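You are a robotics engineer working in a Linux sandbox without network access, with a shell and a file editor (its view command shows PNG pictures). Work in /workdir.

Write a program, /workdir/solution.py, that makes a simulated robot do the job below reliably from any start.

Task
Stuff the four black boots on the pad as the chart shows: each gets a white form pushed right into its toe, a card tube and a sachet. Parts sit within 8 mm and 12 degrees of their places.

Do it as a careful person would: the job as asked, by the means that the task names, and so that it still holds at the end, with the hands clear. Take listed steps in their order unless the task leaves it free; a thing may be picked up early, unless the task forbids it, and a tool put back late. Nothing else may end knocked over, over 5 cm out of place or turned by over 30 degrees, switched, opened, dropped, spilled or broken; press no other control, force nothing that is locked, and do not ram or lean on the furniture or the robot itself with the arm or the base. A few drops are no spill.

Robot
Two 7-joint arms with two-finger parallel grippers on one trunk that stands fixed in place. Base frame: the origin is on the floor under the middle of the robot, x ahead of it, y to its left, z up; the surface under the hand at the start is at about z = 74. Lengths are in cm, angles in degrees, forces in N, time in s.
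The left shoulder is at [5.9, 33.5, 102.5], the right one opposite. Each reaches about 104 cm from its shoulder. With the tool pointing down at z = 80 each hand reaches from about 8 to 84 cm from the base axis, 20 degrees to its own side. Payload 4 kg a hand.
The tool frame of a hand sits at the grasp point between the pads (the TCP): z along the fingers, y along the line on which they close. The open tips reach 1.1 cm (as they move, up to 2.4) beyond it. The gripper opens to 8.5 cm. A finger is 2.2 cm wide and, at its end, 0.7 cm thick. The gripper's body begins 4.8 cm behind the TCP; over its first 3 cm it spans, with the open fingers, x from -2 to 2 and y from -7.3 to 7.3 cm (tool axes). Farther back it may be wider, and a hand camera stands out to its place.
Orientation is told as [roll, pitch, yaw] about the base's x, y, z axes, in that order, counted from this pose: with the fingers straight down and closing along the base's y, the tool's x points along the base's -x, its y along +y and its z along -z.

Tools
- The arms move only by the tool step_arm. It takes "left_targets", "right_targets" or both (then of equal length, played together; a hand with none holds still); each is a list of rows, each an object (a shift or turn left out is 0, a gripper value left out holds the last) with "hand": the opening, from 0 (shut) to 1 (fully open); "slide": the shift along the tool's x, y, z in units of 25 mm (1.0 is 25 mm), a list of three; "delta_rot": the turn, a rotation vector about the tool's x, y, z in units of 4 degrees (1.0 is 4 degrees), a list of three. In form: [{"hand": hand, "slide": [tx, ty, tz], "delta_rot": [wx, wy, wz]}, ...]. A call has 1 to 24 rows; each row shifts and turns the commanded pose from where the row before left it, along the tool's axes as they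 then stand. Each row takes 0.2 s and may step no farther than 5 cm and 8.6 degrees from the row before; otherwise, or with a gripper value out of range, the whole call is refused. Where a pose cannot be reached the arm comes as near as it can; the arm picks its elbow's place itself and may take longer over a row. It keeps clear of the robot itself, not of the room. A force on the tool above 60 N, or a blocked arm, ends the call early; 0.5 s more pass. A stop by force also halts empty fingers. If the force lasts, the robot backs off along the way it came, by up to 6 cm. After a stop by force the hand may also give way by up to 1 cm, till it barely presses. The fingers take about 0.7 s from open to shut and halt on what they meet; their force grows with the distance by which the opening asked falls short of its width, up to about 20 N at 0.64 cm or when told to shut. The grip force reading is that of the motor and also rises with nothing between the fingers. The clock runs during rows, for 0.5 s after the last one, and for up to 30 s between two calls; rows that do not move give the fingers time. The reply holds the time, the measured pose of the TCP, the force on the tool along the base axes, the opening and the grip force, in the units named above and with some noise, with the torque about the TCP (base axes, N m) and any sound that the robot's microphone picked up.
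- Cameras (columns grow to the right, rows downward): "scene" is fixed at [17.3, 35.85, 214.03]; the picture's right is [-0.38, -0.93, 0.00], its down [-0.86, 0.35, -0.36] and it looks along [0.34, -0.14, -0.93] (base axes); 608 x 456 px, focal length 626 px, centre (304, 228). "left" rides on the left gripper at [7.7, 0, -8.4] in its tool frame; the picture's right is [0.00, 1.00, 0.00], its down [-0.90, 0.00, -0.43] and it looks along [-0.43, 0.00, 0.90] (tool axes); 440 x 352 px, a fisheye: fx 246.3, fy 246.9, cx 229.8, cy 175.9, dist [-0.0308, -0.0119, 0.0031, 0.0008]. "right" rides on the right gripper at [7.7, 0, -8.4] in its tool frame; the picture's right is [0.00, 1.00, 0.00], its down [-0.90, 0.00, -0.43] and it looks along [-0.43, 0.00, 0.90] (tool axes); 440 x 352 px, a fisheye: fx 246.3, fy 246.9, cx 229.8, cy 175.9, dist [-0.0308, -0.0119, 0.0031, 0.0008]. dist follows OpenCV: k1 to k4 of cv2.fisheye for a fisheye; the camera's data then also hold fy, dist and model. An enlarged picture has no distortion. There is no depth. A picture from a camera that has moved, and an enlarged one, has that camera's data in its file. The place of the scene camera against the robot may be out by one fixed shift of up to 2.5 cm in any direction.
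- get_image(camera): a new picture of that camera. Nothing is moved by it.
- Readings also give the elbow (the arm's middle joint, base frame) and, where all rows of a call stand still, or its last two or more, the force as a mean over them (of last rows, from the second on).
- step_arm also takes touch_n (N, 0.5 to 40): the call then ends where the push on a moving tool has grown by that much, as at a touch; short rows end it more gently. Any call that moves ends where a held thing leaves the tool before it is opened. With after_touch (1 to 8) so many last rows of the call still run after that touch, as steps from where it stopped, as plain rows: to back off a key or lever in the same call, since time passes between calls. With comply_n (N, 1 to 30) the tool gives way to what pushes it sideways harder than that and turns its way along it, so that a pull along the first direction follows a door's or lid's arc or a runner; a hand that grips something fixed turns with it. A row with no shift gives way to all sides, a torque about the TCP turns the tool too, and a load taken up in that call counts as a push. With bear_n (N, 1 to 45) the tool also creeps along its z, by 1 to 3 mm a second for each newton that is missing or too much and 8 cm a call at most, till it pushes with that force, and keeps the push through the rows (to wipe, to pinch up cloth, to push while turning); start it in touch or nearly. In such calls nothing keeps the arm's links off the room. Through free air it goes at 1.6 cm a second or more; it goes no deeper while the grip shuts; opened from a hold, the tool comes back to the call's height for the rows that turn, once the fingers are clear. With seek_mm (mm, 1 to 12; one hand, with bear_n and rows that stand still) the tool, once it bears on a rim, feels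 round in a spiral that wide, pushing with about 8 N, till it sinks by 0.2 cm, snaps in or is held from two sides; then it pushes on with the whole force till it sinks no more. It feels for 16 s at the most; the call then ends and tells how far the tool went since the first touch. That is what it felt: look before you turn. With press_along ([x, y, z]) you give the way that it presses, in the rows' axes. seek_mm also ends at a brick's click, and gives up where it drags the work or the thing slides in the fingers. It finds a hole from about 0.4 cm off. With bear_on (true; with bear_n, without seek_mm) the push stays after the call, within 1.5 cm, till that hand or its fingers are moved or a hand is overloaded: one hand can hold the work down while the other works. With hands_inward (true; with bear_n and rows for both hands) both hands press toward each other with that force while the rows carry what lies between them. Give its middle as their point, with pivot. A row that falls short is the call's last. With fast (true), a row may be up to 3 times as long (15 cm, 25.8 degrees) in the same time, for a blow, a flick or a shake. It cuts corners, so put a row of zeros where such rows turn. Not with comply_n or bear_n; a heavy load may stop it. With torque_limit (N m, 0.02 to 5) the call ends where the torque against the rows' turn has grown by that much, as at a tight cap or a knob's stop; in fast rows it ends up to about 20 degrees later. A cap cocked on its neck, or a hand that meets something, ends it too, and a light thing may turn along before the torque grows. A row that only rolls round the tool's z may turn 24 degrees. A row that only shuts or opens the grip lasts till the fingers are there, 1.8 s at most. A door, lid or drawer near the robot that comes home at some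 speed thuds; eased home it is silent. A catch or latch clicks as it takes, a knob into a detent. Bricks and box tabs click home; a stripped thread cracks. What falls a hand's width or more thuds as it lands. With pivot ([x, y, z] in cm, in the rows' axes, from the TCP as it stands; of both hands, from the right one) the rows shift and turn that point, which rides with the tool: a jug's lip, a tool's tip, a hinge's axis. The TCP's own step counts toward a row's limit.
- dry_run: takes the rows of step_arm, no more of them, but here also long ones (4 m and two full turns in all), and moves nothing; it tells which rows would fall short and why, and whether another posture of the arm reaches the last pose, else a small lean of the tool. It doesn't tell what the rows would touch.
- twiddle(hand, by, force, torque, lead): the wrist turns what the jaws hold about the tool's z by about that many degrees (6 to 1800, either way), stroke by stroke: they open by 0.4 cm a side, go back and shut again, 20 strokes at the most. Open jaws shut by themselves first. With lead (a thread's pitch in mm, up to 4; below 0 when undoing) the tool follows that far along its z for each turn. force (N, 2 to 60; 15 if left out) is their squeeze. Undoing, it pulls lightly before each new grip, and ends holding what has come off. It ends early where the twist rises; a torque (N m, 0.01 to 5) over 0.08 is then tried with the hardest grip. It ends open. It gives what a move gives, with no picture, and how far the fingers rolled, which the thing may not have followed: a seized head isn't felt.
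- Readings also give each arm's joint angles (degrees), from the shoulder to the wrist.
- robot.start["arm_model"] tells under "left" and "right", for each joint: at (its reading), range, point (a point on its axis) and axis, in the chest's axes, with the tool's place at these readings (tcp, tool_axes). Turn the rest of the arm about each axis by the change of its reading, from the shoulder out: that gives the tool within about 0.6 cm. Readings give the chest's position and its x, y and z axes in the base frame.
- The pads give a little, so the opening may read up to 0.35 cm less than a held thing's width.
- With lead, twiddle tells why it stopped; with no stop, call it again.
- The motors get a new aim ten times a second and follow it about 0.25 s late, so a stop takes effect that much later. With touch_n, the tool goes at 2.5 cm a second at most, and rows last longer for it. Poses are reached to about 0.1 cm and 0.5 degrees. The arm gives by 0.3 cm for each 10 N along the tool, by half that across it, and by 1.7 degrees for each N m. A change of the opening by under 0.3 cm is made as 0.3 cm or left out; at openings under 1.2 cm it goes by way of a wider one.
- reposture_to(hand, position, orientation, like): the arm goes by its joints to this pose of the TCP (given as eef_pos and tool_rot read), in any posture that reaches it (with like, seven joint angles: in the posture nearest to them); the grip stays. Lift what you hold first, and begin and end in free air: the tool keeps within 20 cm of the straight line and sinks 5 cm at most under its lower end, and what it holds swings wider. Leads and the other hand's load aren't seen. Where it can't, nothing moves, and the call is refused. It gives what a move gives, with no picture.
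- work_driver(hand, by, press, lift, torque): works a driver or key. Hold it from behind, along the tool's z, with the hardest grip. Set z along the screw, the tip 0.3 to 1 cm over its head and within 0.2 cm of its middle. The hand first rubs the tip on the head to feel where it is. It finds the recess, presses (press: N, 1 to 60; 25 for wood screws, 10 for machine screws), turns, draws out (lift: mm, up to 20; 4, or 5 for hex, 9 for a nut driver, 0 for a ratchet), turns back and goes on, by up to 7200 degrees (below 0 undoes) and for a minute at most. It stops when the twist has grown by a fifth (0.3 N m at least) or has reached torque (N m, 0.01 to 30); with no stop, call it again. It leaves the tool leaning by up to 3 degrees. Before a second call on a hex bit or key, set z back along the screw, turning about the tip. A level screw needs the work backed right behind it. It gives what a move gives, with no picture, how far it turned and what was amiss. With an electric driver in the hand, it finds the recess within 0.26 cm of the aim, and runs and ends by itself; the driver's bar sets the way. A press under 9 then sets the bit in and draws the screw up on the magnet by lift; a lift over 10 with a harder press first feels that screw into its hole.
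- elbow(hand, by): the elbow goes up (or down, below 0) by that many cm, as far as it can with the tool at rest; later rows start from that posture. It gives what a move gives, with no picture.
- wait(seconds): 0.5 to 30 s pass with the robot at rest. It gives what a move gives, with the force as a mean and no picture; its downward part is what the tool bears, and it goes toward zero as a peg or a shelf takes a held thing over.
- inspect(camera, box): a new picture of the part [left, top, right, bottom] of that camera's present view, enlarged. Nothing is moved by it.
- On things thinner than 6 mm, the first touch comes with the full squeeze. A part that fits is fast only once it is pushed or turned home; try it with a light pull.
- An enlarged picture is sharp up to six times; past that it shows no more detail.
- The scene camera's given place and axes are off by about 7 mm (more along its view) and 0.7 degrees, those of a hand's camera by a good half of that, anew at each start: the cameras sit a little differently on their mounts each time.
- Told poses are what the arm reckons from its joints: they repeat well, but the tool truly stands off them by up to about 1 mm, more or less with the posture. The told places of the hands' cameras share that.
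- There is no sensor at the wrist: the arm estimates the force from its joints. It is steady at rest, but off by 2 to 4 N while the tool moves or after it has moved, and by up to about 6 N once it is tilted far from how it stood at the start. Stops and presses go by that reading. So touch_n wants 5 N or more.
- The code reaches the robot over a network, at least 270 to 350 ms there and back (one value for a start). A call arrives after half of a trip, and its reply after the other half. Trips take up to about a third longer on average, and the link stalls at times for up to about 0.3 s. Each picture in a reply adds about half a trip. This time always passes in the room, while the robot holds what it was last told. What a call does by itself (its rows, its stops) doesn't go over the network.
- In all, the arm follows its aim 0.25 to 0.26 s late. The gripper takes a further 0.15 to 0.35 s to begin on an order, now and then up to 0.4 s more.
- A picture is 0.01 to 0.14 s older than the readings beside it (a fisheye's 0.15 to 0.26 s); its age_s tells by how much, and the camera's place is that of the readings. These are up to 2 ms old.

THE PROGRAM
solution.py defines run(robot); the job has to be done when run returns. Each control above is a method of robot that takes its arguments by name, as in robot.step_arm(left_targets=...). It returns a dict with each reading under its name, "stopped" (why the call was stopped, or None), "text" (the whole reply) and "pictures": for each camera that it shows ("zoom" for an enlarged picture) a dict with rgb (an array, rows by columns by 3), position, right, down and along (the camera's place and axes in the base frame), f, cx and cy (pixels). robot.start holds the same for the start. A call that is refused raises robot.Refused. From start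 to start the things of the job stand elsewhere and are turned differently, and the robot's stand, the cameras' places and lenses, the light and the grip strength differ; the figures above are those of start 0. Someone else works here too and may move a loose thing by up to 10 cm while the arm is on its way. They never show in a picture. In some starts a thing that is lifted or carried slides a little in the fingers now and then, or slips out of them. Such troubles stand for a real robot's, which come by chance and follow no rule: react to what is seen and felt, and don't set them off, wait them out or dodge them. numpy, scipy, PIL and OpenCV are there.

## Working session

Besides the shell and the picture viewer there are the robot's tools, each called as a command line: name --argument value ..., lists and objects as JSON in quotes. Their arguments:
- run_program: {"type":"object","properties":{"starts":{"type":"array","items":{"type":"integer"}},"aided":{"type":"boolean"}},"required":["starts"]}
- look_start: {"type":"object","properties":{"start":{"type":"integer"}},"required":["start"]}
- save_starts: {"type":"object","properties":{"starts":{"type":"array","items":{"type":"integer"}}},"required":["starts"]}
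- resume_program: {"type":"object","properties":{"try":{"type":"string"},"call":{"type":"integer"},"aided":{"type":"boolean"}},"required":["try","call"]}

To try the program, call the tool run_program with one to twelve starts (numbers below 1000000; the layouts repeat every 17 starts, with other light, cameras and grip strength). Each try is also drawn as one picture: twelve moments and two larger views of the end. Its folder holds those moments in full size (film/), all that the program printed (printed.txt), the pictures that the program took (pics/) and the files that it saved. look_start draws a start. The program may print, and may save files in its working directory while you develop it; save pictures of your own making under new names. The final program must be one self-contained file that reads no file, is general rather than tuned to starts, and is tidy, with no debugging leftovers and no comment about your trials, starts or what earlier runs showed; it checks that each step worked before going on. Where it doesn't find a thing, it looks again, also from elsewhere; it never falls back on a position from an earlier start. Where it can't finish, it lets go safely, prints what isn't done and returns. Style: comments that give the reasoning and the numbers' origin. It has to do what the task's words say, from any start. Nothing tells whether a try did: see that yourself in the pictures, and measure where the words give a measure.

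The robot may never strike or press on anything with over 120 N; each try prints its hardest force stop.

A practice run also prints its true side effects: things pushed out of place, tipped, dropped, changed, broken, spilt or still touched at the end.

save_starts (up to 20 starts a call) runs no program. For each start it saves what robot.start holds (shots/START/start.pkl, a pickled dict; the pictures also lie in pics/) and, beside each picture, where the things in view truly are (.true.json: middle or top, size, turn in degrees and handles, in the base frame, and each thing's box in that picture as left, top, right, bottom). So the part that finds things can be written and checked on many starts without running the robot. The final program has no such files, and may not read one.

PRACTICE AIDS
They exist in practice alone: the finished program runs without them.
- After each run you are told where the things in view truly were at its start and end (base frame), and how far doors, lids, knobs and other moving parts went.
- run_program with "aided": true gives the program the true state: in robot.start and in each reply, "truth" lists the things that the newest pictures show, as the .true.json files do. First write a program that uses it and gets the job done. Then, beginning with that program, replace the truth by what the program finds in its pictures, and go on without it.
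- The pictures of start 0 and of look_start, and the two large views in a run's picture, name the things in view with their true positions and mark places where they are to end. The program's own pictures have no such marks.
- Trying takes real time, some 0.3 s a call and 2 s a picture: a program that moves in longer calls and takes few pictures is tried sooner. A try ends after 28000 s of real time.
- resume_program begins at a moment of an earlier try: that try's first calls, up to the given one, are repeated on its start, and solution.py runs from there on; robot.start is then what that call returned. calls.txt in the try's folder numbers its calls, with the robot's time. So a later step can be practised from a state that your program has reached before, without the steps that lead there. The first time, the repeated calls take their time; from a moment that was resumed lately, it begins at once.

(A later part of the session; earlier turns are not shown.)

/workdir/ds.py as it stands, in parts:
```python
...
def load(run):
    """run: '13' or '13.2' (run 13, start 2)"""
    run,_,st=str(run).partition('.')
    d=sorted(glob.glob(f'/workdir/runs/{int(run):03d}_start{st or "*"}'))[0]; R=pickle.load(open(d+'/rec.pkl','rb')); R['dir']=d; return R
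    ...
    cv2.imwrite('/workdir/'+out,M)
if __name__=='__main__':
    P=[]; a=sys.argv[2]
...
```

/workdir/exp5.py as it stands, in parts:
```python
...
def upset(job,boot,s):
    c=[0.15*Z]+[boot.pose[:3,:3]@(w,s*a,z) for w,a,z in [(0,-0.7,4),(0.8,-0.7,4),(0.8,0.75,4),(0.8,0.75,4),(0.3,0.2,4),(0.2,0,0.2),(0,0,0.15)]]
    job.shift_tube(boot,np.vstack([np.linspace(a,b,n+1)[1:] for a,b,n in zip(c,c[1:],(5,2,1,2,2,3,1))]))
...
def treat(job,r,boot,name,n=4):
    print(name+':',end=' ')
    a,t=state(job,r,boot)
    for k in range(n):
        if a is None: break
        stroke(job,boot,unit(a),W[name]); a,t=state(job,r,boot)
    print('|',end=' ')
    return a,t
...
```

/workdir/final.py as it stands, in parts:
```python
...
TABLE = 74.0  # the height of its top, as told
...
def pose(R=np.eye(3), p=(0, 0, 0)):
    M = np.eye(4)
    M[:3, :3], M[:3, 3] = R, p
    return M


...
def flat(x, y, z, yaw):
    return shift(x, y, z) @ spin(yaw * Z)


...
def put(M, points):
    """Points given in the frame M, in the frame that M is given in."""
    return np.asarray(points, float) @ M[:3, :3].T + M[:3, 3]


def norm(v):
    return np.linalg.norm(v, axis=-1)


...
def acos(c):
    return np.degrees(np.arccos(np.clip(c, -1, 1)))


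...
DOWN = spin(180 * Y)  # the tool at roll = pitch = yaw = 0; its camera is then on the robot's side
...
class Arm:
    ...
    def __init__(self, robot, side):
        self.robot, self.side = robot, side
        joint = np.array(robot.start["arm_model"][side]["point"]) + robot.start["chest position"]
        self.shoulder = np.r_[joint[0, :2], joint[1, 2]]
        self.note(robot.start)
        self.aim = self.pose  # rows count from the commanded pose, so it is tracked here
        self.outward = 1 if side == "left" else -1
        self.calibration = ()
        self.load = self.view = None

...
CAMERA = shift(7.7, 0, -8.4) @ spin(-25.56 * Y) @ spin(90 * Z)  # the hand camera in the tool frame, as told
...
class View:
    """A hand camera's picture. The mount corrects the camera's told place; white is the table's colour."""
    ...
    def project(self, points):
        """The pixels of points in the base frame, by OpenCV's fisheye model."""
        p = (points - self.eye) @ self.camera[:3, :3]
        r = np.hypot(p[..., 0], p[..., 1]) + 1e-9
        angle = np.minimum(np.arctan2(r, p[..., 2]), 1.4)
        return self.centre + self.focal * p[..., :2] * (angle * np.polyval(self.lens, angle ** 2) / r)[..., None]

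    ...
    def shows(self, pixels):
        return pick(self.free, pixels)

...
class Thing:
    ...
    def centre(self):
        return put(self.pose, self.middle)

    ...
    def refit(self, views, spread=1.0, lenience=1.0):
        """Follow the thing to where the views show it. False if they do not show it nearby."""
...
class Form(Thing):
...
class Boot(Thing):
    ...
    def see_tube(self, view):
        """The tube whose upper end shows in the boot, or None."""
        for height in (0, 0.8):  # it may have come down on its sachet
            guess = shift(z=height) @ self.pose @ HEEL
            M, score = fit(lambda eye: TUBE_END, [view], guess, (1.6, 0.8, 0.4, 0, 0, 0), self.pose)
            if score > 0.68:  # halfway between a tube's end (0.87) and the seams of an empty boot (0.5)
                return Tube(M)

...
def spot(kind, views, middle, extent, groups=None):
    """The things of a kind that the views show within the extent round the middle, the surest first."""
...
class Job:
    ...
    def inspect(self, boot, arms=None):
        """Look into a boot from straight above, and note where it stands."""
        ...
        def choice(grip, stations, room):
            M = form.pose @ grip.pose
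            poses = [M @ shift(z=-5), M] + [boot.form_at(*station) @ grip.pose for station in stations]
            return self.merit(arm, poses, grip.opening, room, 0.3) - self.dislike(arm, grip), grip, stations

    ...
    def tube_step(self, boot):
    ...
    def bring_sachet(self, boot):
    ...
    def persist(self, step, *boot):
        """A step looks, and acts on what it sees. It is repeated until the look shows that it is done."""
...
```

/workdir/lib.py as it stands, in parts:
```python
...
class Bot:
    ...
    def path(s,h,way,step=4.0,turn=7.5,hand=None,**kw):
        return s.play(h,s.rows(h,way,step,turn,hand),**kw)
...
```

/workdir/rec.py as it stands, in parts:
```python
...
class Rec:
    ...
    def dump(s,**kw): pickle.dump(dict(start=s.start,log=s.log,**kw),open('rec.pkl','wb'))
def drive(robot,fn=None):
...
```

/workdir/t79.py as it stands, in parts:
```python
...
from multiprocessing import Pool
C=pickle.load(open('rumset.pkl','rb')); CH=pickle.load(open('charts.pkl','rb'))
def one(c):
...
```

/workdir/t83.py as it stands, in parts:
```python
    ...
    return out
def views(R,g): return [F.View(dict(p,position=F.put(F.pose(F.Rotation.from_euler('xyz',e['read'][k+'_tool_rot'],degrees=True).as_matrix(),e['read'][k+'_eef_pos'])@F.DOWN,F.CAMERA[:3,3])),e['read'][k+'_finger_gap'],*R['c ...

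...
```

```bash
cd /workdir && cat src/e_shapes.py | sed -n 1,75p; cat exp4.py | head -50
```

```text
# ---------------------------------------------------------------- the things' shapes, measured in pictures

def ring(a, b, z, side, cue, n=36):
    """An ellipse round the z axis; side is the step outward."""
    t = np.arange(n) * 360 / n
    along = np.c_[-a * sin(t), b * cos(t), 0 * t]
    return outline(np.c_[a * cos(t), b * sin(t), z + 0 * t], side * unit(np.cross(along, Z)), cue, along)


# A form is a thin shell, open below and behind. Its frame lies on the table, x toward the tip. Each rib, from the
# cut rear edge to the tip, gives the x and z of its feet, the x and z of its crest, and its half width.
RIBS = [(-2.5, 0.2, -8.0, 9.35, 3.33), (-1.15, 0.2, -4.6, 6.35, 3.23), (1.0, 0.25, -1.3, 4.55, 3.13),
        (3.5, 0.25, 3.5, 3.8, 2.9), (5.45, 0.3, 6.55, 2.95, 2.7), (6.3, 0.35, 7.9, 0.5, 2.4)]


def form_surface():
    foot_x, foot_z, crest_x, crest_z, width = PchipInterpolator(range(6), RIBS)(np.linspace(0, 5, 21)).T[..., None]
    t = np.linspace(2, 178, 31)
    aside, rise = np.sign(cos(t)) * abs(cos(t)) ** 0.87, sin(t) ** 0.87  # a little squarer than an ellipse
    return np.stack([foot_x + (crest_x - foot_x) * rise ** 0.53, width * aside, foot_z + (crest_z - foot_z) * rise], -1)


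FORM = form_surface()
FORM_NORMALS = unit(np.cross(np.gradient(FORM, axis=1), np.gradient(FORM, axis=0)))
FORM_FOOT = np.array([-3.3, 0, 0.4])  # between its rear lower corners
FORM_ARCH = outline(FORM[0], -0.3 * FORM_NORMALS[0], LIGHTER)  # its rear edge, from behind and against a boot


def form_outline(eye):
    """Where the shell turns away from the eye, and those of its free edges that face it."""
    sight = unit(eye - FORM)
    facing, forward = dot(FORM_NORMALS, sight), unit(np.gradient(FORM, axis=0))
    points, inward, along = [], [], []
    for f, S, N in ((facing, FORM, FORM_NORMALS), (facing.T, FORM.swapaxes(0, 1), FORM_NORMALS.swapaxes(0, 1))):
        i, j = np.nonzero(f[:, 1:] * f[:, :-1] < 0)  # where the surface turns away
        s = (f[i, j] / (f[i, j] - f[i, j + 1]))[:, None]
        points.append(S[i, j] + s * (S[i, j + 1] - S[i, j]))
        inward.append(-N[i, j] - s * (N[i, j + 1] - N[i, j]))
        along.append(np.cross(inward[-1], eye - points[-1]))
    outside, below = facing > 0, eye[2] < 0
    cut = dot(forward[0], sight[0]) < -0.3  # where the rear edge shows its brown cut face
    for where, into, shown in ((np.s_[:, 0], FORM[:, 1] - FORM[:, 0], outside[:, 0] != below),
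                               (np.s_[:, -1], FORM[:, -2] - FORM[:, -1], outside[:, -1] != below),
                               (np.s_[-1, ::2], -forward[-1, ::2], outside[-1, ::2] != below),
                               (np.s_[0], forward[0], (outside[0] | below) & ~cut)):
        points.append(FORM[where][shown])
        inward.append(into[shown])
        along.append(np.gradient(FORM[where], axis=0)[shown])
    points, inward, along = np.vstack(points), unit(np.vstack(inward)), np.vstack(along)
    behind = dot(eye - FORM[0, 15], (-0.88, 0, -0.47)) > -0.5 * abs(eye[1])  # the plane of the rear edge
    cut &= outside[0] | behind
    rear, out, round_ = FORM[0][cut], FORM_NORMALS[0][cut], np.gradient(FORM[0], axis=0)[cut]
    return np.vstack([outline(points, 1.5 * inward, BLUER, along), outline(points, 0.5 * inward, EITHER, along),
                      outline(rear, -0.1 * out, BROWNER - LIGHTER / 2, round_)])


def boot_rim(out, side):
    """A line round a boot's mouth, so far outside the middle of its piping. It rises toward both ends.

    A boot's frame lies under the middle of its length, at floor level, x toward the toe.
    """
    rim = ring(6.06 + out, 3.73 + out, 91.02, side, LIGHTER, 48)
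    c = rim[:, 0, 0] / (6.06 + out)
    rim[:, 0] += np.c_[-6.85 + 0 * c, 0 * c, 0.74 * c ** 2 + 0.35 * c]
    return rim[c > -0.99]


# The pull tab stands at the back of the mouth, and tells the heel's end from the toe's.
TAB = np.vstack([segment((-12.67, 0.67 * k, 92), (-13.13, 0.67 * k, 93.9), 0.3 * k * Y, LIGHTER, 4) for k in (-1, 1)]
                + [segment((-13.13, -0.67, 93.9), (-13.13, 0.67, 93.9), 0.2 * (Z - X), LIGHTER, 3)])
MOUTH = np.vstack([boot_rim(0, 0.6), TAB])
TUBE_OUT, TUBE_IN, TUBE_LONG = 2.76, 2.485, 16.0  # its radii and its length
TUBE_END = np.vstack([ring(2.8, 2.8, TUBE_LONG, -0.1, EITHER), ring(2.47, 2.47, TUBE_LONG, 0.1, LIGHTER)])  # in a boot
"""dev: ways of standing a sachet up"""
from final import *
import final as F
def state(job,r,boot,tag):
    boot.tube=boot.see_tube(job.inspect(boot)); z=job.working.zoom(put(boot.tube.pose,4.5*Z)); a=boot.sachet_lean(z)
    H=boot.pose@HEEL; T=[e for e in r.log if e['truth'] and e['name']=='get_image'][-1]['truth']
    S=[t for t in T if 'sachet' in t['name'] and norm(t['centre']-H[:3,3])<7]
    tilt=S[0]['tilt'] if S else 99
    print('STATE',tag,None if a is None else (a@H[:3,:3])[:2].round(1),*(['t%d'%tilt,'(%.1f %.1f)'%tuple(put(inv(H),S[0]['centre'])[:2]),'y%d'%round((S[0]['yaw']-heading(H)+90)%180-90)] if S else []),'T',(inv(H)@boot.tube.pose)[:2,3].round(1),'B',(inv(boot.mark)@boot.pose)[:2,3].round(1))
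    return a,tilt
def stroke(job,boot,aside,corners,n=10):
    """corners: (ahead, toward the lean side, lift)"""
    ahead = np.cross(aside, Z) * np.sign(np.cross(aside, Z) @ boot.pose[:3, 0])
    c=[a*ahead+b*aside+z*Z for a,b,z in corners]
    job.shift_tube(boot, np.vstack([np.linspace(a, b, n) for a, b in zip(c, c[1:])]))
OLD=[(0,0,.15),(.95,0,2.8),(1.15,0,.15),(.4,0,.15),(-.15,0,2.8),(-.35,0,.15),(0,0,.15)]
def seq(job,r,boot,ways):
    a,t=state(job,r,boot,'first')
    for k,w in enumerate(ways):
        if a is None: break
        stroke(job,boot,unit(a),w); a,t=state(job,r,boot,k)
N1=[(0,0,.15),(.95,0,2.8),(1.15,0,.15),(.4,0,.15),(-.15,0,2.8),(-.25,0,.15)]
N2=[(0,0,.15),(.95,0,2.8),(1.15,0,.15),(.5,0,.15),(-.1,0,2.8),(-.1,0,.15)]
def upset(job,boot,s):
    """knock an upright sachet over"""
    c=[0.15*Z]+[boot.pose[:3,:3]@(w,s*a,z) for w,a,z in [(0,-0.7,4),(0.8,-0.7,4),(0.8,0.75,4),(0.8,0.75,4),(0.3,0.2,4),(0.2,0,0.2),(0,0,0.15)]]
    job.shift_tube(boot,np.vstack([np.linspace(a,b,n+1)[1:] for a,b,n in zip(c,c[1:],(5,2,1,2,2,3,1))]))
def series(job,r,boots,way,n=2):
    s=1
    for boot in boots:
        a,t=state(job,r,boot,'first')
        for i in range(n):
            if a is None: s=-s; upset(job,boot,s); a,t=state(job,r,boot,'upset')
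            for k in range(2):
                if a is not None: stroke(job,boot,unit(a),way); a,t=state(job,r,boot,'>')
```

```bash
cd /workdir && cat > t87.py <<'EOF'
import ds,numpy as np
from final import *
np.set_printoptions(suppress=True,precision=2,linewidth=200)
R=ds.load('76.12')
P=ds.pics(R,ns=set(range(78,97)))
V=[View({**p,'position':put(pose(Rotation.from_euler('xyz',p['read'][p['side']+'_tool_rot'],degrees=True).as_matrix(),p['read'][p['side']+'_eef_pos'])@DOWN,CAMERA[:3,3])},p['read'][p['side']+'_finger_gap'],*R['cal'][p['side']]) for p in P]
print([p['n'] for p in P])
T=[t for t in R['start']['truth'] if 'form' in t['name']]
print([(t['centre'],t['yaw']) for t in T])
found=spot(Form,V,np.array([41.16,60.15]),(16,16),Form.fallen)
for f in found: print(f.centre,f.score,f.pose[2,:3],put(f.pose,f.hull)[:,2].min()-TABLE)
for t in T:
    f=Form(flat(*t['centre'][:2],TABLE,t['yaw']))
    print('known',f.centre,f.refit(V),f.score,f.centre,[bool(v.shows(v.project(f.centre))) for v in V])
EOF
python t87.py; cat > t88.py <<'EOF'
import pickle,numpy as np,re,sys
from final import *
from multiprocessing import Pool
C=pickle.load(open('rumset.pkl','rb'))
def one(c):
    name,n,p,pics,T=c
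    V=[View(pic,gap,*cal) for s,pic,gap,cal in pics]
    found=spot(Form,V,p,(16,16),Form.fallen)
    out=[]
    for f in found:
        d,t=min([(norm(put(f.pose,(0,0,4.9))-t['centre']),t) for t in T],default=(99,None),key=first)
        out.append((name,n,d,f.score,put(f.pose,f.hull)[:,2].min()-TABLE,acos(f.pose[2,2]),t and t['tilt'],abs(f.centre[:2]-p[:2]).max()))
    return out
if __name__=='__main__':
    print(len(C)); O=sum(Pool(2).map(one,C,1),[]); pickle.dump(O,open('rumout.pkl','wb'))
EOF
nohup python t88.py > t88.log 2>&1 &
```

```text
[82, 86, 92, 96]
[([37.4, 42.6, 78.9], 1.0), ([35.8, 54.9, 78.9], -16.0), ([55.4, 43.0, 78.9], 3.0), ([60.1, 55.6, 78.9], -8.0)]
[55.45 42.86 77.  ] 0.6659474343387272 [0. 0. 1.] 0.35809736901795475
[35.72 54.88 77.  ] 0.5360025224336115 [0. 0. 1.] 0.35809736901795475
[36.81 43.58 75.58] 0.46658917814840256 [-0.29  0.06 -0.95] -2.1473272255929032
[30.08 77.66 75.77] 0.4060381447220698 [-0.31  0.63 -0.71] -0.9079054888922542
known [37.4 42.6 77. ] True 0.6186795654370736 [37.4  42.53 77.  ] [True, True, True, False]
known [35.8 54.9 77. ] True 0.5369146739466665 [35.72 54.88 77.  ] [True, True, True, True]
known [55.4 43.  77. ] True 0.6151687911466331 [55.43 42.86 77.  ] [True, False, True, False]
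known [60.1 55.6 77. ] True 0.6053674635236284 [60.05 55.53 77.  ] [True, True, True, False]
```

```bash
cd /workdir && cat > exp7.py <<'EOF'
"""dev: upright sachets are knocked over, then stood up by one of several strokes"""
import sys; sys.path.insert(0,'/workdir')
import numpy as np
from rec import drive
from final import *
import exp5
from exp5 import treat, upset, state
def run_with(robot,names,seed=0,rounds=2):
    def go(job,r):
        rng=np.random.default_rng(seed+int(robot.start['pictures']['scene']['rgb'].astype(int).sum()))
        job.persist(job.take_stock)
        for b in job.boots:
            if not job.persist(job.tube_step,b): return
        for b in job.boots[::-1]:
            def once(b):
                job.tube_step(b); job.bring_sachet(b); return True
            job.persist(once,b)
        k=int(rng.integers(9)); print(f'[{r.n}]',end=' ')
        for i,b in enumerate(job.boots):
            for j in range(rounds):
                try:
                    b.tube=b.see_tube(job.inspect(b))
                    upset(job,b,rng.choice((-1,1)))
                    a,t=treat(job,r,b,names[(i+j+k)%len(names)],3)
                    if t>40 or t<0: break
                except Trouble as e: print(e)
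        print()
    drive(robot,go)
EOF
cat > solution.py <<'EOF'
import sys; sys.path.insert(0,'/workdir')
import exp7
def run(robot): exp7.run_with(robot,'AB')
EOF
```

```text
(no output)
```

run_program --starts '[1,5,9,14,3,10]' --aided true

```text
start 1: the program ran to its end; ended at 836 s after 429 calls; force stops 0; side effects: none; picture: runs/079_start1/film.png
truly, at the start (base frame, cm): marked boot pad middle [53.9, 26.7, 74.2], turned -91.0 degrees; left black boot middle [54.0, 44.9, 84.2], turned -1.0 degrees; right black boot middle [53.9, 33.7, 84.2], turned -1.0 degrees; left black boot middle [53.7, 19.7, 84.2], turned -1.0 degrees; right black boot middle [53.6, 8.5, 84.2], turned -1.0 degrees; white shoe form middle [41.8, 58.9, 78.9], turned -2.0 degrees; card tube middle [49.7, -7.9, 82.0], turned -117.0 degrees; silica gel sachet middle [35.8, -7.7, 77.1], turned -92.0 degrees; white shoe form middle [41.2, 73.1, 78.9], turned -19.0 degrees; card tube middle [70.1, -25.4, 82.0], turned -46.0 degrees; silica gel sachet middle [35.5, -14.9, 77.1], turned -92.0 degrees; white shoe form middle [62.5, 58.8, 78.9], turned 1.0 degrees; card tube middle [72.5, -12.2, 82.0], turned 126.0 degrees; silica gel sachet middle [40.7, -7.9, 77.1], turned -92.0 degrees; white shoe form middle [64.9, 69.8, 78.9], turned 19.0 degrees; card tube middle [61.5, -8.0, 82.0], turned -68.0 degrees
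truly, at the end (base frame, cm): marked boot pad middle [53.9, 26.7, 74.2], turned -91.0 degrees; left black boot middle [54.0, 44.9, 84.2], turned -1.0 degrees; right black boot middle [53.8, 33.7, 84.2], turned -1.0 degrees; left black boot middle [53.6, 19.7, 84.2], turned -1.0 degrees; right black boot middle [53.6, 8.6, 84.2], turned -1.0 degrees; white shoe form middle [41.8, 58.9, 78.9], turned -2.0 degrees; card tube middle [45.8, 45.2, 85.7], turned -118.0 degrees; silica gel sachet middle [46.1, 8.7, 80.3], turned 177.0 degrees; white shoe form middle [41.2, 73.1, 78.9], turned -19.0 degrees; card tube middle [45.8, 8.6, 85.7], turned -45.0 degrees; white shoe form middle [62.5, 58.8, 78.9], turned 1.0 degrees; card tube middle [45.6, 20.4, 86.8], turned 104.0 degrees; white shoe form middle [64.9, 69.8, 78.9], turned 19.0 degrees; card tube middle [45.5, 33.8, 85.7], turned -69.0 degrees; sachet holder middle [38.1, -11.4, 75.1], turned -92.0 degrees; left sole middle [52.5, -50.9, 76.7], turned 0.0 degrees
[241] B: -1 | A: 2 | B: 17* 1 | B: 22* 12* 9 | A: 34* 52H | A: 11* 13 | B: 14 | 
cpu 67 calls 429 t 833.9

start 5: the program ran to its end; ended at 1013 s after 520 calls; force stops 0; side effects: none; picture: runs/079_start5/film.png
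truly, at the start (base frame, cm): marked boot pad middle [57.2, 11.8, 74.2], turned -92.0 degrees; left black boot middle [57.8, 30.0, 84.2], turned -2.0 degrees; right black boot middle [57.4, 18.8, 84.2], turned -2.0 degrees; left black boot middle [56.9, 4.8, 84.2], turned -2.0 degrees; right black boot middle [56.5, -6.3, 84.2], turned -2.0 degrees; white shoe form middle [46.9, 43.0, 78.9], turned 3.0 degrees; card tube middle [80.6, -16.3, 82.0], turned -4.0 degrees; silica gel sachet middle [50.1, -19.1, 77.1], turned -90.0 degrees; white shoe form middle [46.2, 57.1, 78.9], turned 3.0 degrees; card tube middle [61.9, -38.5, 82.0], turned 13.0 degrees; silica gel sachet middle [50.2, -26.3, 77.1], turned -90.0 degrees; white shoe form middle [66.2, 44.3, 78.9], turned 0.0 degrees; card tube middle [82.4, -28.1, 82.0], turned -163.0 degrees; silica gel sachet middle [55.1, -19.0, 77.1], turned -90.0 degrees; white shoe form middle [67.5, 55.0, 78.9], turned -3.0 degrees; card tube middle [64.0, -23.1, 82.0], turned -104.0 degrees
truly, at the end (base frame, cm): marked boot pad middle [57.2, 11.8, 74.2], turned -92.0 degrees; left black boot middle [57.7, 30.0, 84.2], turned -2.0 degrees; right black boot middle [57.4, 18.8, 84.2], turned -2.0 degrees; left black boot middle [56.8, 4.8, 84.2], turned -2.0 degrees; right black boot middle [56.5, -6.3, 84.2], turned -2.0 degrees; white shoe form middle [46.9, 43.0, 78.9], turned 3.0 degrees; card tube middle [49.4, 19.0, 85.7], turned 13.0 degrees; silica gel sachet middle [48.7, -6.2, 80.3], turned 7.0 degrees; white shoe form middle [46.2, 57.1, 78.9], turned 3.0 degrees; card tube middle [48.4, -6.1, 85.7], turned 79.0 degrees; white shoe form middle [66.2, 44.3, 78.9], turned 0.0 degrees; card tube middle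 [48.6, 5.5, 85.7], turned 163.0 degrees; white shoe form middle [67.5, 55.0, 78.9], turned -3.0 degrees; card tube middle [49.7, 30.4, 85.7], turned -108.0 degrees; sachet holder middle [52.6, -22.7, 75.1], turned -90.0 degrees; left sole middle [57.4, -65.9, 76.7], turned 0.0 degrees
[130] Trouble: the tube slipped out.
[287] A: -1* -1* -1 | B: 15* 1 | A: 25* 14* 12* 13* | A: 2 | B: 21* 12* 2 | B: 8 | A: 11 | 
cpu 76 calls 520 t 1010.4

start 9: the program ran to its end; ended at 842 s after 451 calls; force stops 0; side effects: none; picture: runs/079_start9/film.png
truly, at the start (base frame, cm): marked boot pad middle [53.9, 21.8, 74.2], turned -87.0 degrees; left black boot middle [52.9, 39.9, 84.2], turned 3.0 degrees; right black boot middle [53.5, 28.8, 84.2], turned 3.0 degrees; left black boot middle [54.1, 14.8, 84.2], turned 3.0 degrees; right black boot middle [54.6, 3.6, 84.2], turned 3.0 degrees; white shoe form middle [46.7, 53.0, 78.9], turned -1.0 degrees; card tube middle [66.6, -11.9, 82.0], turned -79.0 degrees; silica gel sachet middle [42.0, -13.1, 77.1], turned -60.0 degrees; white shoe form middle [46.1, 67.1, 78.9], turned 2.0 degrees; card tube middle [63.4, -23.3, 82.0], turned 99.0 degrees; silica gel sachet middle [45.5, -19.3, 77.1], turned -60.0 degrees; white shoe form middle [68.4, 53.7, 78.9], turned 1.0 degrees; card tube middle [77.6, -4.5, 82.0], turned 178.0 degrees; silica gel sachet middle [46.3, -10.6, 77.1], turned -60.0 degrees; white shoe form middle [66.4, 68.1, 78.9], turned 24.0 degrees; card tube middle [81.2, -13.4, 82.0], turned -50.0 degrees
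truly, at the end (base frame, cm): marked boot pad middle [53.9, 21.8, 74.2], turned -87.0 degrees; left black boot middle [52.9, 39.9, 84.2], turned 3.0 degrees; right black boot middle [53.4, 28.8, 84.2], turned 3.0 degrees; left black boot middle [54.1, 14.8, 84.2], turned 2.0 degrees; right black boot middle [54.6, 3.7, 84.2], turned 2.0 degrees; white shoe form middle [46.7, 53.0, 78.9], turned -1.0 degrees; card tube middle [44.6, 39.7, 85.7], turned -96.0 degrees; white shoe form middle [46.1, 67.1, 78.9], turned 2.0 degrees; card tube middle [45.7, 14.5, 85.7], turned 102.0 degrees; white shoe form middle [68.4, 53.7, 78.9], turned 1.0 degrees; card tube middle [45.8, 28.3, 85.7], turned 167.0 degrees; silica gel sachet middle [46.4, 3.4, 80.3], turned -162.0 degrees; white shoe form middle [66.4, 68.1, 78.9], turned 24.0 degrees; card tube middle [46.1, 3.3, 85.7], turned -45.0 degrees; sachet holder middle [45.9, -15.0, 75.1], turned -60.0 degrees; left sole middle [57.4, -55.9, 76.7], turned 0.0 degrees
[248] A: 18* 2 | B: 17* 2 | B: -1 | A: 13* 2 | B: 17* 1 | B: 12* 1 | A: 17* 1 | 
cpu 69 calls 451 t 840.1

start 14: the program ran to its end; ended at 837 s after 429 calls; force stops 0; side effects: none; picture: runs/079_start14/film.png
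truly, at the start (base frame, cm): marked boot pad middle [48.7, 27.0, 74.2], turned -90.0 degrees; left black boot middle [48.6, 45.2, 84.2], turned 0.0 degrees; right black boot middle [48.6, 34.1, 84.2], turned 0.0 degrees; left black boot middle [48.7, 20.0, 84.2], turned 0.0 degrees; right black boot middle [48.7, 8.9, 84.2], turned 0.0 degrees; white shoe form middle [35.7, 57.8, 78.9], turned 0.0 degrees; card tube middle [51.5, -6.6, 82.0], turned -69.0 degrees; silica gel sachet middle [34.6, -4.1, 77.1], turned -95.0 degrees; white shoe form middle [35.9, 72.5, 78.9], turned 1.0 degrees; card tube middle [48.0, -21.8, 82.0], turned -1.0 degrees; silica gel sachet middle [34.0, -11.3, 77.1], turned -95.0 degrees; white shoe form middle [56.3, 58.3, 78.9], turned -4.0 degrees; card tube middle [78.4, 1.9, 82.0], turned 159.0 degrees; silica gel sachet middle [39.6, -4.5, 77.1], turned -95.0 degrees; white shoe form middle [62.2, 70.7, 78.9], turned 9.0 degrees; card tube middle [65.3, -4.3, 82.0], turned -170.0 degrees
truly, at the end (base frame, cm): marked boot pad middle [48.7, 27.1, 74.2], turned -90.0 degrees; left black boot middle [48.6, 45.2, 84.2], turned 0.0 degrees; right black boot middle [48.6, 34.1, 84.2], turned 0.0 degrees; left black boot middle [48.6, 20.0, 84.2], turned 0.0 degrees; right black boot middle [48.6, 8.9, 84.2], turned 0.0 degrees; white shoe form middle [35.7, 57.8, 78.9], turned 0.0 degrees; card tube middle [40.4, 45.3, 85.7], turned -70.0 degrees; silica gel sachet middle [40.6, 8.8, 80.3], turned -179.0 degrees; white shoe form middle [35.9, 72.5, 78.9], turned 1.0 degrees; card tube middle [40.4, 20.1, 85.7], turned 15.0 degrees; white shoe form middle [56.3, 58.3, 78.9], turned -4.0 degrees; card tube middle [40.3, 8.8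, 85.7], turned 136.0 degrees; white shoe form middle [62.2, 70.7, 78.9], turned 9.0 degrees; card tube middle [40.4, 34.0, 85.7], turned -155.0 degrees; sachet holder middle [36.8, -7.9, 75.1], turned -95.0 degrees; left sole middle [47.5, -50.9, 76.7], turned 0.0 degrees
[241] B: -1 | A: 2 | B: 16* 13 | B: 11* 2 | A: 14* 2 | A: 9* 2 | B: 10* 1 | 
cpu 63 calls 429 t 834.9

start 3: the program ran to its end; ended at 910 s after 461 calls; force stops 0; side effects: none; picture: runs/079_start3/film.png
truly, at the start (base frame, cm): marked boot pad middle [49.9, 15.7, 74.2], turned -88.0 degrees; left black boot middle [49.3, 33.8, 84.2], turned 2.0 degrees; right black boot middle [49.6, 22.7, 84.2], turned 2.0 degrees; left black boot middle [50.0, 8.6, 84.2], turned 2.0 degrees; right black boot middle [50.3, -2.5, 84.2], turned 2.0 degrees; white shoe form middle [42.0, 47.6, 78.9], turned 7.0 degrees; card tube middle [54.2, -16.6, 82.0], turned -111.0 degrees; silica gel sachet middle [39.4, -17.9, 77.1], turned -102.0 degrees; white shoe form middle [42.4, 62.3, 78.9], turned -1.0 degrees; card tube middle [63.4, -31.1, 82.0], turned -89.0 degrees; silica gel sachet middle [38.0, -25.0, 77.1], turned -102.0 degrees; white shoe form middle [65.0, 47.4, 78.9], turned -2.0 degrees; card tube middle [71.7, -10.7, 82.0], turned 166.0 degrees; silica gel sachet middle [44.3, -18.9, 77.1], turned -102.0 degrees; white shoe form middle [68.8, 60.9, 78.9], turned 4.0 degrees; card tube middle [73.7, -20.0, 82.0], turned 107.0 degrees
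truly, at the end (base frame, cm): marked boot pad middle [49.9, 15.6, 74.2], turned -88.0 degrees; left black boot middle [49.3, 33.8, 84.2], turned 2.0 degrees; right black boot middle [49.6, 22.7, 84.2], turned 2.0 degrees; left black boot middle [50.0, 8.6, 84.2], turned 2.0 degrees; right black boot middle [50.2, -2.5, 84.2], turned 1.0 degrees; white shoe form middle [42.0, 47.6, 78.9], turned 7.0 degrees; card tube middle [41.0, 33.7, 85.7], turned -95.0 degrees; silica gel sachet middle [42.4, -2.8, 80.3], turned 176.0 degrees; white shoe form middle [42.4, 62.3, 78.9], turned -1.0 degrees; card tube middle [42.2, -2.8, 85.7], turned -88.0 degrees; silica gel sachet middle [41.6, 22.4, 80.3], turned -178.0 degrees; white shoe form middle [65.0, 47.4, 78.9], turned -2.0 degrees; card tube middle [41.3, 22.5, 85.7], turned -163.0 degrees; silica gel sachet middle [41.8, 8.6, 78.1], turned -179.0 degrees; white shoe form middle [68.8, 60.9, 78.9], turned 4.0 degrees; card tube middle [41.7, 8.3, 86.5], turned 107.0 degrees
[243] A: -1* -1 | B: 17* 1 | A: 18* 1 | A: 12* 13 | B: 27* 34* 90H | B: 21* 1 | A: 1 | 
cpu 65 calls 461 t 907.5

start 10: the program ran to its end; ended at 887 s after 459 calls; force stops 0; side effects: none; picture: runs/079_start10/film.png
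truly, at the start (base frame, cm): marked boot pad middle [47.2, 26.5, 74.2], turned -90.0 degrees; left black boot middle [47.1, 44.7, 84.2], turned 0.0 degrees; right black boot middle [47.1, 33.5, 84.2], turned 0.0 degrees; left black boot middle [47.1, 19.5, 84.2], turned 0.0 degrees; right black boot middle [47.1, 8.3, 84.2], turned 0.0 degrees; white shoe form middle [36.6, 58.4, 78.9], turned 1.0 degrees; card tube middle [48.9, -6.9, 82.0], turned 105.0 degrees; silica gel sachet middle [35.0, -9.9, 77.1], turned -100.0 degrees; white shoe form middle [37.5, 69.4, 78.9], turned 4.0 degrees; card tube middle [46.7, -27.0, 82.0], turned 95.0 degrees; silica gel sachet middle [33.8, -17.0, 77.1], turned -100.0 degrees; white shoe form middle [57.8, 58.8, 78.9], turned -3.0 degrees; card tube middle [66.5, -4.1, 82.0], turned 151.0 degrees; silica gel sachet middle [39.9, -10.8, 77.1], turned -100.0 degrees; white shoe form middle [57.0, 70.0, 78.9], turned -18.0 degrees; card tube middle [56.9, -16.2, 82.0], turned 41.0 degrees
truly, at the end (base frame, cm): marked boot pad middle [47.2, 26.5, 74.2], turned -90.0 degrees; left black boot middle [47.1, 44.7, 84.2], turned 0.0 degrees; right black boot middle [47.1, 33.5, 84.2], turned 0.0 degrees; left black boot middle [47.1, 19.4, 84.2], turned 0.0 degrees; right black boot middle [47.1, 8.3, 84.2], turned 0.0 degrees; white shoe form middle [36.6, 58.4, 78.9], turned 1.0 degrees; card tube middle [38.8, 44.8, 85.7], turned 105.0 degrees; silica gel sachet middle [39.2, 8.2, 80.3], turned 178.0 degrees; white shoe form middle [37.5, 69.4, 78.9], turned 4.0 degrees; card tube middle [39.0, 8.3, 85.7], turned 90.0 degrees; white shoe form middle [57.8, 58.8, 78.9], turned -3.0 degrees; card tube middle [38.8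, 33.5, 85.7], turned 120.0 degrees; white shoe form middle [57.0, 70.0, 78.9], turned -18.0 degrees; card tube middle [39.1, 19.5, 85.7], turned 85.0 degrees; sachet holder middle [36.8, -13.9, 75.1], turned -100.0 degrees; left sole middle [47.4, -50.9, 76.7], turned 0.0 degrees
[146] Trouble: the tube slipped out.
[271] A: -1* -1 | B: 12* 1 | A: 15* 1 | A: 16* 2 | B: 2 | B: 17* 1 | A: 1 | 
cpu 72 calls 459 t 884.5
```

```bash
cd /workdir && cp fallback6.py solution.py; cat t88.log; grep -n "def sachet_outline" -A16 src/e_shapes.py; python - <<'EOF'
import pickle,numpy as np
O=pickle.load(open('rumout.pkl','rb'))
good=[o for o in O if o[2]<2]; bad=[o for o in O if o[2]>=2]
print(len(good),len(bad))
print('good low',np.sort([round(o[4],2) for o in good])[:20])
for o in bad: print(o[0],o[1],*[round(float(x),2) for x in o[2:6]],o[6],round(o[7],1))
for o in good:
    if o[4]<-0.5: print('G',o[0],o[1],*[round(float(x),2) for x in o[2:6]],o[6],round(o[7],1))
EOF
grep STATE runs/079_start3/log.txt | head -3 | cut -c1-400; cat zs.py
```

```text
28
129:def sachet_outline(eye):
130-    """The hull of its corners, as the eye sees them."""
131-    sight = unit(2.6 * Z - eye)
132-    seen = (PILLOW - eye) @ axes_along(sight, np.roll(sight, 1) * (1, -1, 2))
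133-    corners = PILLOW[cv2.convexHull(np.float32(seen[:, :2] / seen[:, 2:]), returnPoints=False)[:, 0]]
134-    edges = []
135-    for a, b in zip(corners, np.roll(corners, 1, 0)):
136-        across = np.cross(b - a, sight)
137-        inward = unit(across) * np.sign(dot(across, 2.6 * Z - a))
138-        edges += [segment(a, b, step * inward, cue, 1 + int(1.5 * norm(across)))
139-                  for step, cue in ((0.35, BLUER), (0.2, EITHER))]
140-    return np.vstack(edges)
24 8
good low [-0.16  0.36  0.36  0.36  0.36  0.36  0.36  0.36  0.36  0.36  0.36  0.36
  0.36  0.36  0.36  0.36  0.36  0.36  0.36  0.36]
033_start12 261 35.21 0.5 -2.44 145.29 3 18.5
033_start7 155 25.66 0.47 -1.21 115.67 3 16.7
033_start7 180 8.56 0.53 -0.07 130.03 5 15.3
033_start7 238 7.45 0.43 -0.07 130.03 3 11.5
033_start7 275 15.56 0.39 -0.71 116.53 3 15.9
033_start9 228 22.15 0.36 0.36 0.0 3 13.5
042_start52 153 22.21 0.4 0.36 0.0 3 17.6
054_start15 514 9.27 0.35 -0.92 117.07 3 17.4
[259] STATE [-0.02  0.9   0.  ] [] [ 0.32 -0.02  0.09]
[274] STATE None [] [-0.3   0.1   0.01]
[290] STATE [-0.06 -1.5   0.  ] [{'name': 'silica gel sachet', 'centre': [41.7, 21.7, 80.3], 'size': [4.0, 0.8, 5.2], 'yaw': 176.0, 'tilt': 17, 'foot_top_z': [77.6, 82.9]}] [0.31 0.01 0.02]
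"""dev: contact sheet of the last zoom pictures of unaided runs"""
import glob,sys,cv2,numpy as np,ds
ims=[];lab=[]
n=int(sys.argv[2]) if len(sys.argv)>2 else 4
for d in sorted(glob.glob(f'/workdir/runs/{sys.argv[1]}')):
    Zs=sorted(glob.glob(d+'/pics/*zoom*.png'))
    for f in Zs[-n:]:
        im=cv2.imread(f)[...,::-1]; ims.append(im[70:370,70:370]); lab.append(d.split('start')[1]+' '+f.split('/')[-1][:3])
ds.sheet(ims,lab,cols=8,sc=float(sys.argv[3]) if len(sys.argv)>3 else 0.55,g=0.35)
```

```bash
cd /workdir && grep -n "PILLOW" src/e_shapes.py | head -3; sed -n 122,128p src/e_shapes.py; cat > t89.py <<'EOF'
"""zooms into tubes with a sachet, with the truth of the picture before"""
import glob,pickle,numpy as np,os,sys
from final import *
def view(p,read,side,cal):
    M=pose(Rotation.from_euler('xyz',read[side+'_tool_rot'],degrees=True).as_matrix(),read[side+'_eef_pos'])@DOWN
    return {**p,'position':put(M,CAMERA[:3,3])},read[side+'_finger_gap'],cal[side]
out=[]
for f in sorted(glob.glob('runs/*/rec.pkl')):
    name=f.split('/')[1]
    if int(name[:3])<56: continue
    try: R=pickle.load(open(f,'rb'))
    except Exception as e: continue
    prev=None
    for e in R['log']:
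        if e['name']=='get_image' and e['truth'] and e['kw']['camera']!='scene': prev=e
        if e['name']=='inspect' and prev and prev['n']==e['n']-1:
            side=e['kw']['camera']; z=e['pics']['zoom']; T=prev['truth']+(e['truth'] or [])
            eye=np.array(z['position'])
            tubes=[t for t in T if 'tube' in t['name'] and norm((t['centre']-eye)[:2])<4]
            sach=[t for t in T if 'sachet' in t['name'] and norm((t['centre']-eye)[:2])<4.5]
            boots=sorted([t for t in T if 'black boot' in t['name']],key=lambda t:norm((put(flat(*t['centre'][:2],0,t['yaw']),(-7,0,0))-eye)[:2]))
            if tubes and sach and boots:
                out.append(dict(name=name,n=e['n'],zoom=view(z,e['read'],side,R['cal']),full=view(prev['pics'][side],prev['read'],side,R['cal']),tube=tubes[0],sachet=sach[0],boot=boots[0]))
print(len(out)); pickle.dump(out,open('leans.pkl','wb'))
t=np.array([min(o['sachet']['tilt'],180-o['sachet']['tilt']) for o in out]); print(np.unique(t,return_counts=True))
EOF
python t89.py
```

```text
125:PILLOW = np.array([*itertools.product((-2, 2), [0], (0, 5.2)),
132:    seen = (PILLOW - eye) @ axes_along(sight, np.roll(sight, 1) * (1, -1, 2))
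133:    corners = PILLOW[cv2.convexHull(np.float32(seen[:, :2] / seen[:, 2:]), returnPoints=False)[:, 0]]
CHART = np.vstack([segment(a, b, 0.5 * unit(c - b), LIGHTER, 14)
                   for a, b, c in zip(BOARD, np.roll(BOARD, 1, 0), np.roll(BOARD, 2, 0))])
# A sachet is a pillow of 4 x 0.8 x 5.2 cm. Its frame lies in its lower seam, x along that.
PILLOW = np.array([*itertools.product((-2, 2), [0], (0, 5.2)),
                   *itertools.product((-0.8, 0.8), (-0.36, 0.36), (1.3, 3.9))])


196
(array([ 1,  2,  3,  4,  6,  7,  8,  9, 10, 11, 12, 13, 14, 15, 16, 17, 18,
       19, 20, 21, 22, 23, 24, 25, 27, 28, 33, 34, 52, 90]), array([38, 64,  2,  1,  3,  2,  3,  3,  2,  7, 10,  7,  7,  4,  3,  6,  5,
        2,  6,  5,  2,  1,  2,  2,  1,  1,  1,  2,  1,  3]))
```

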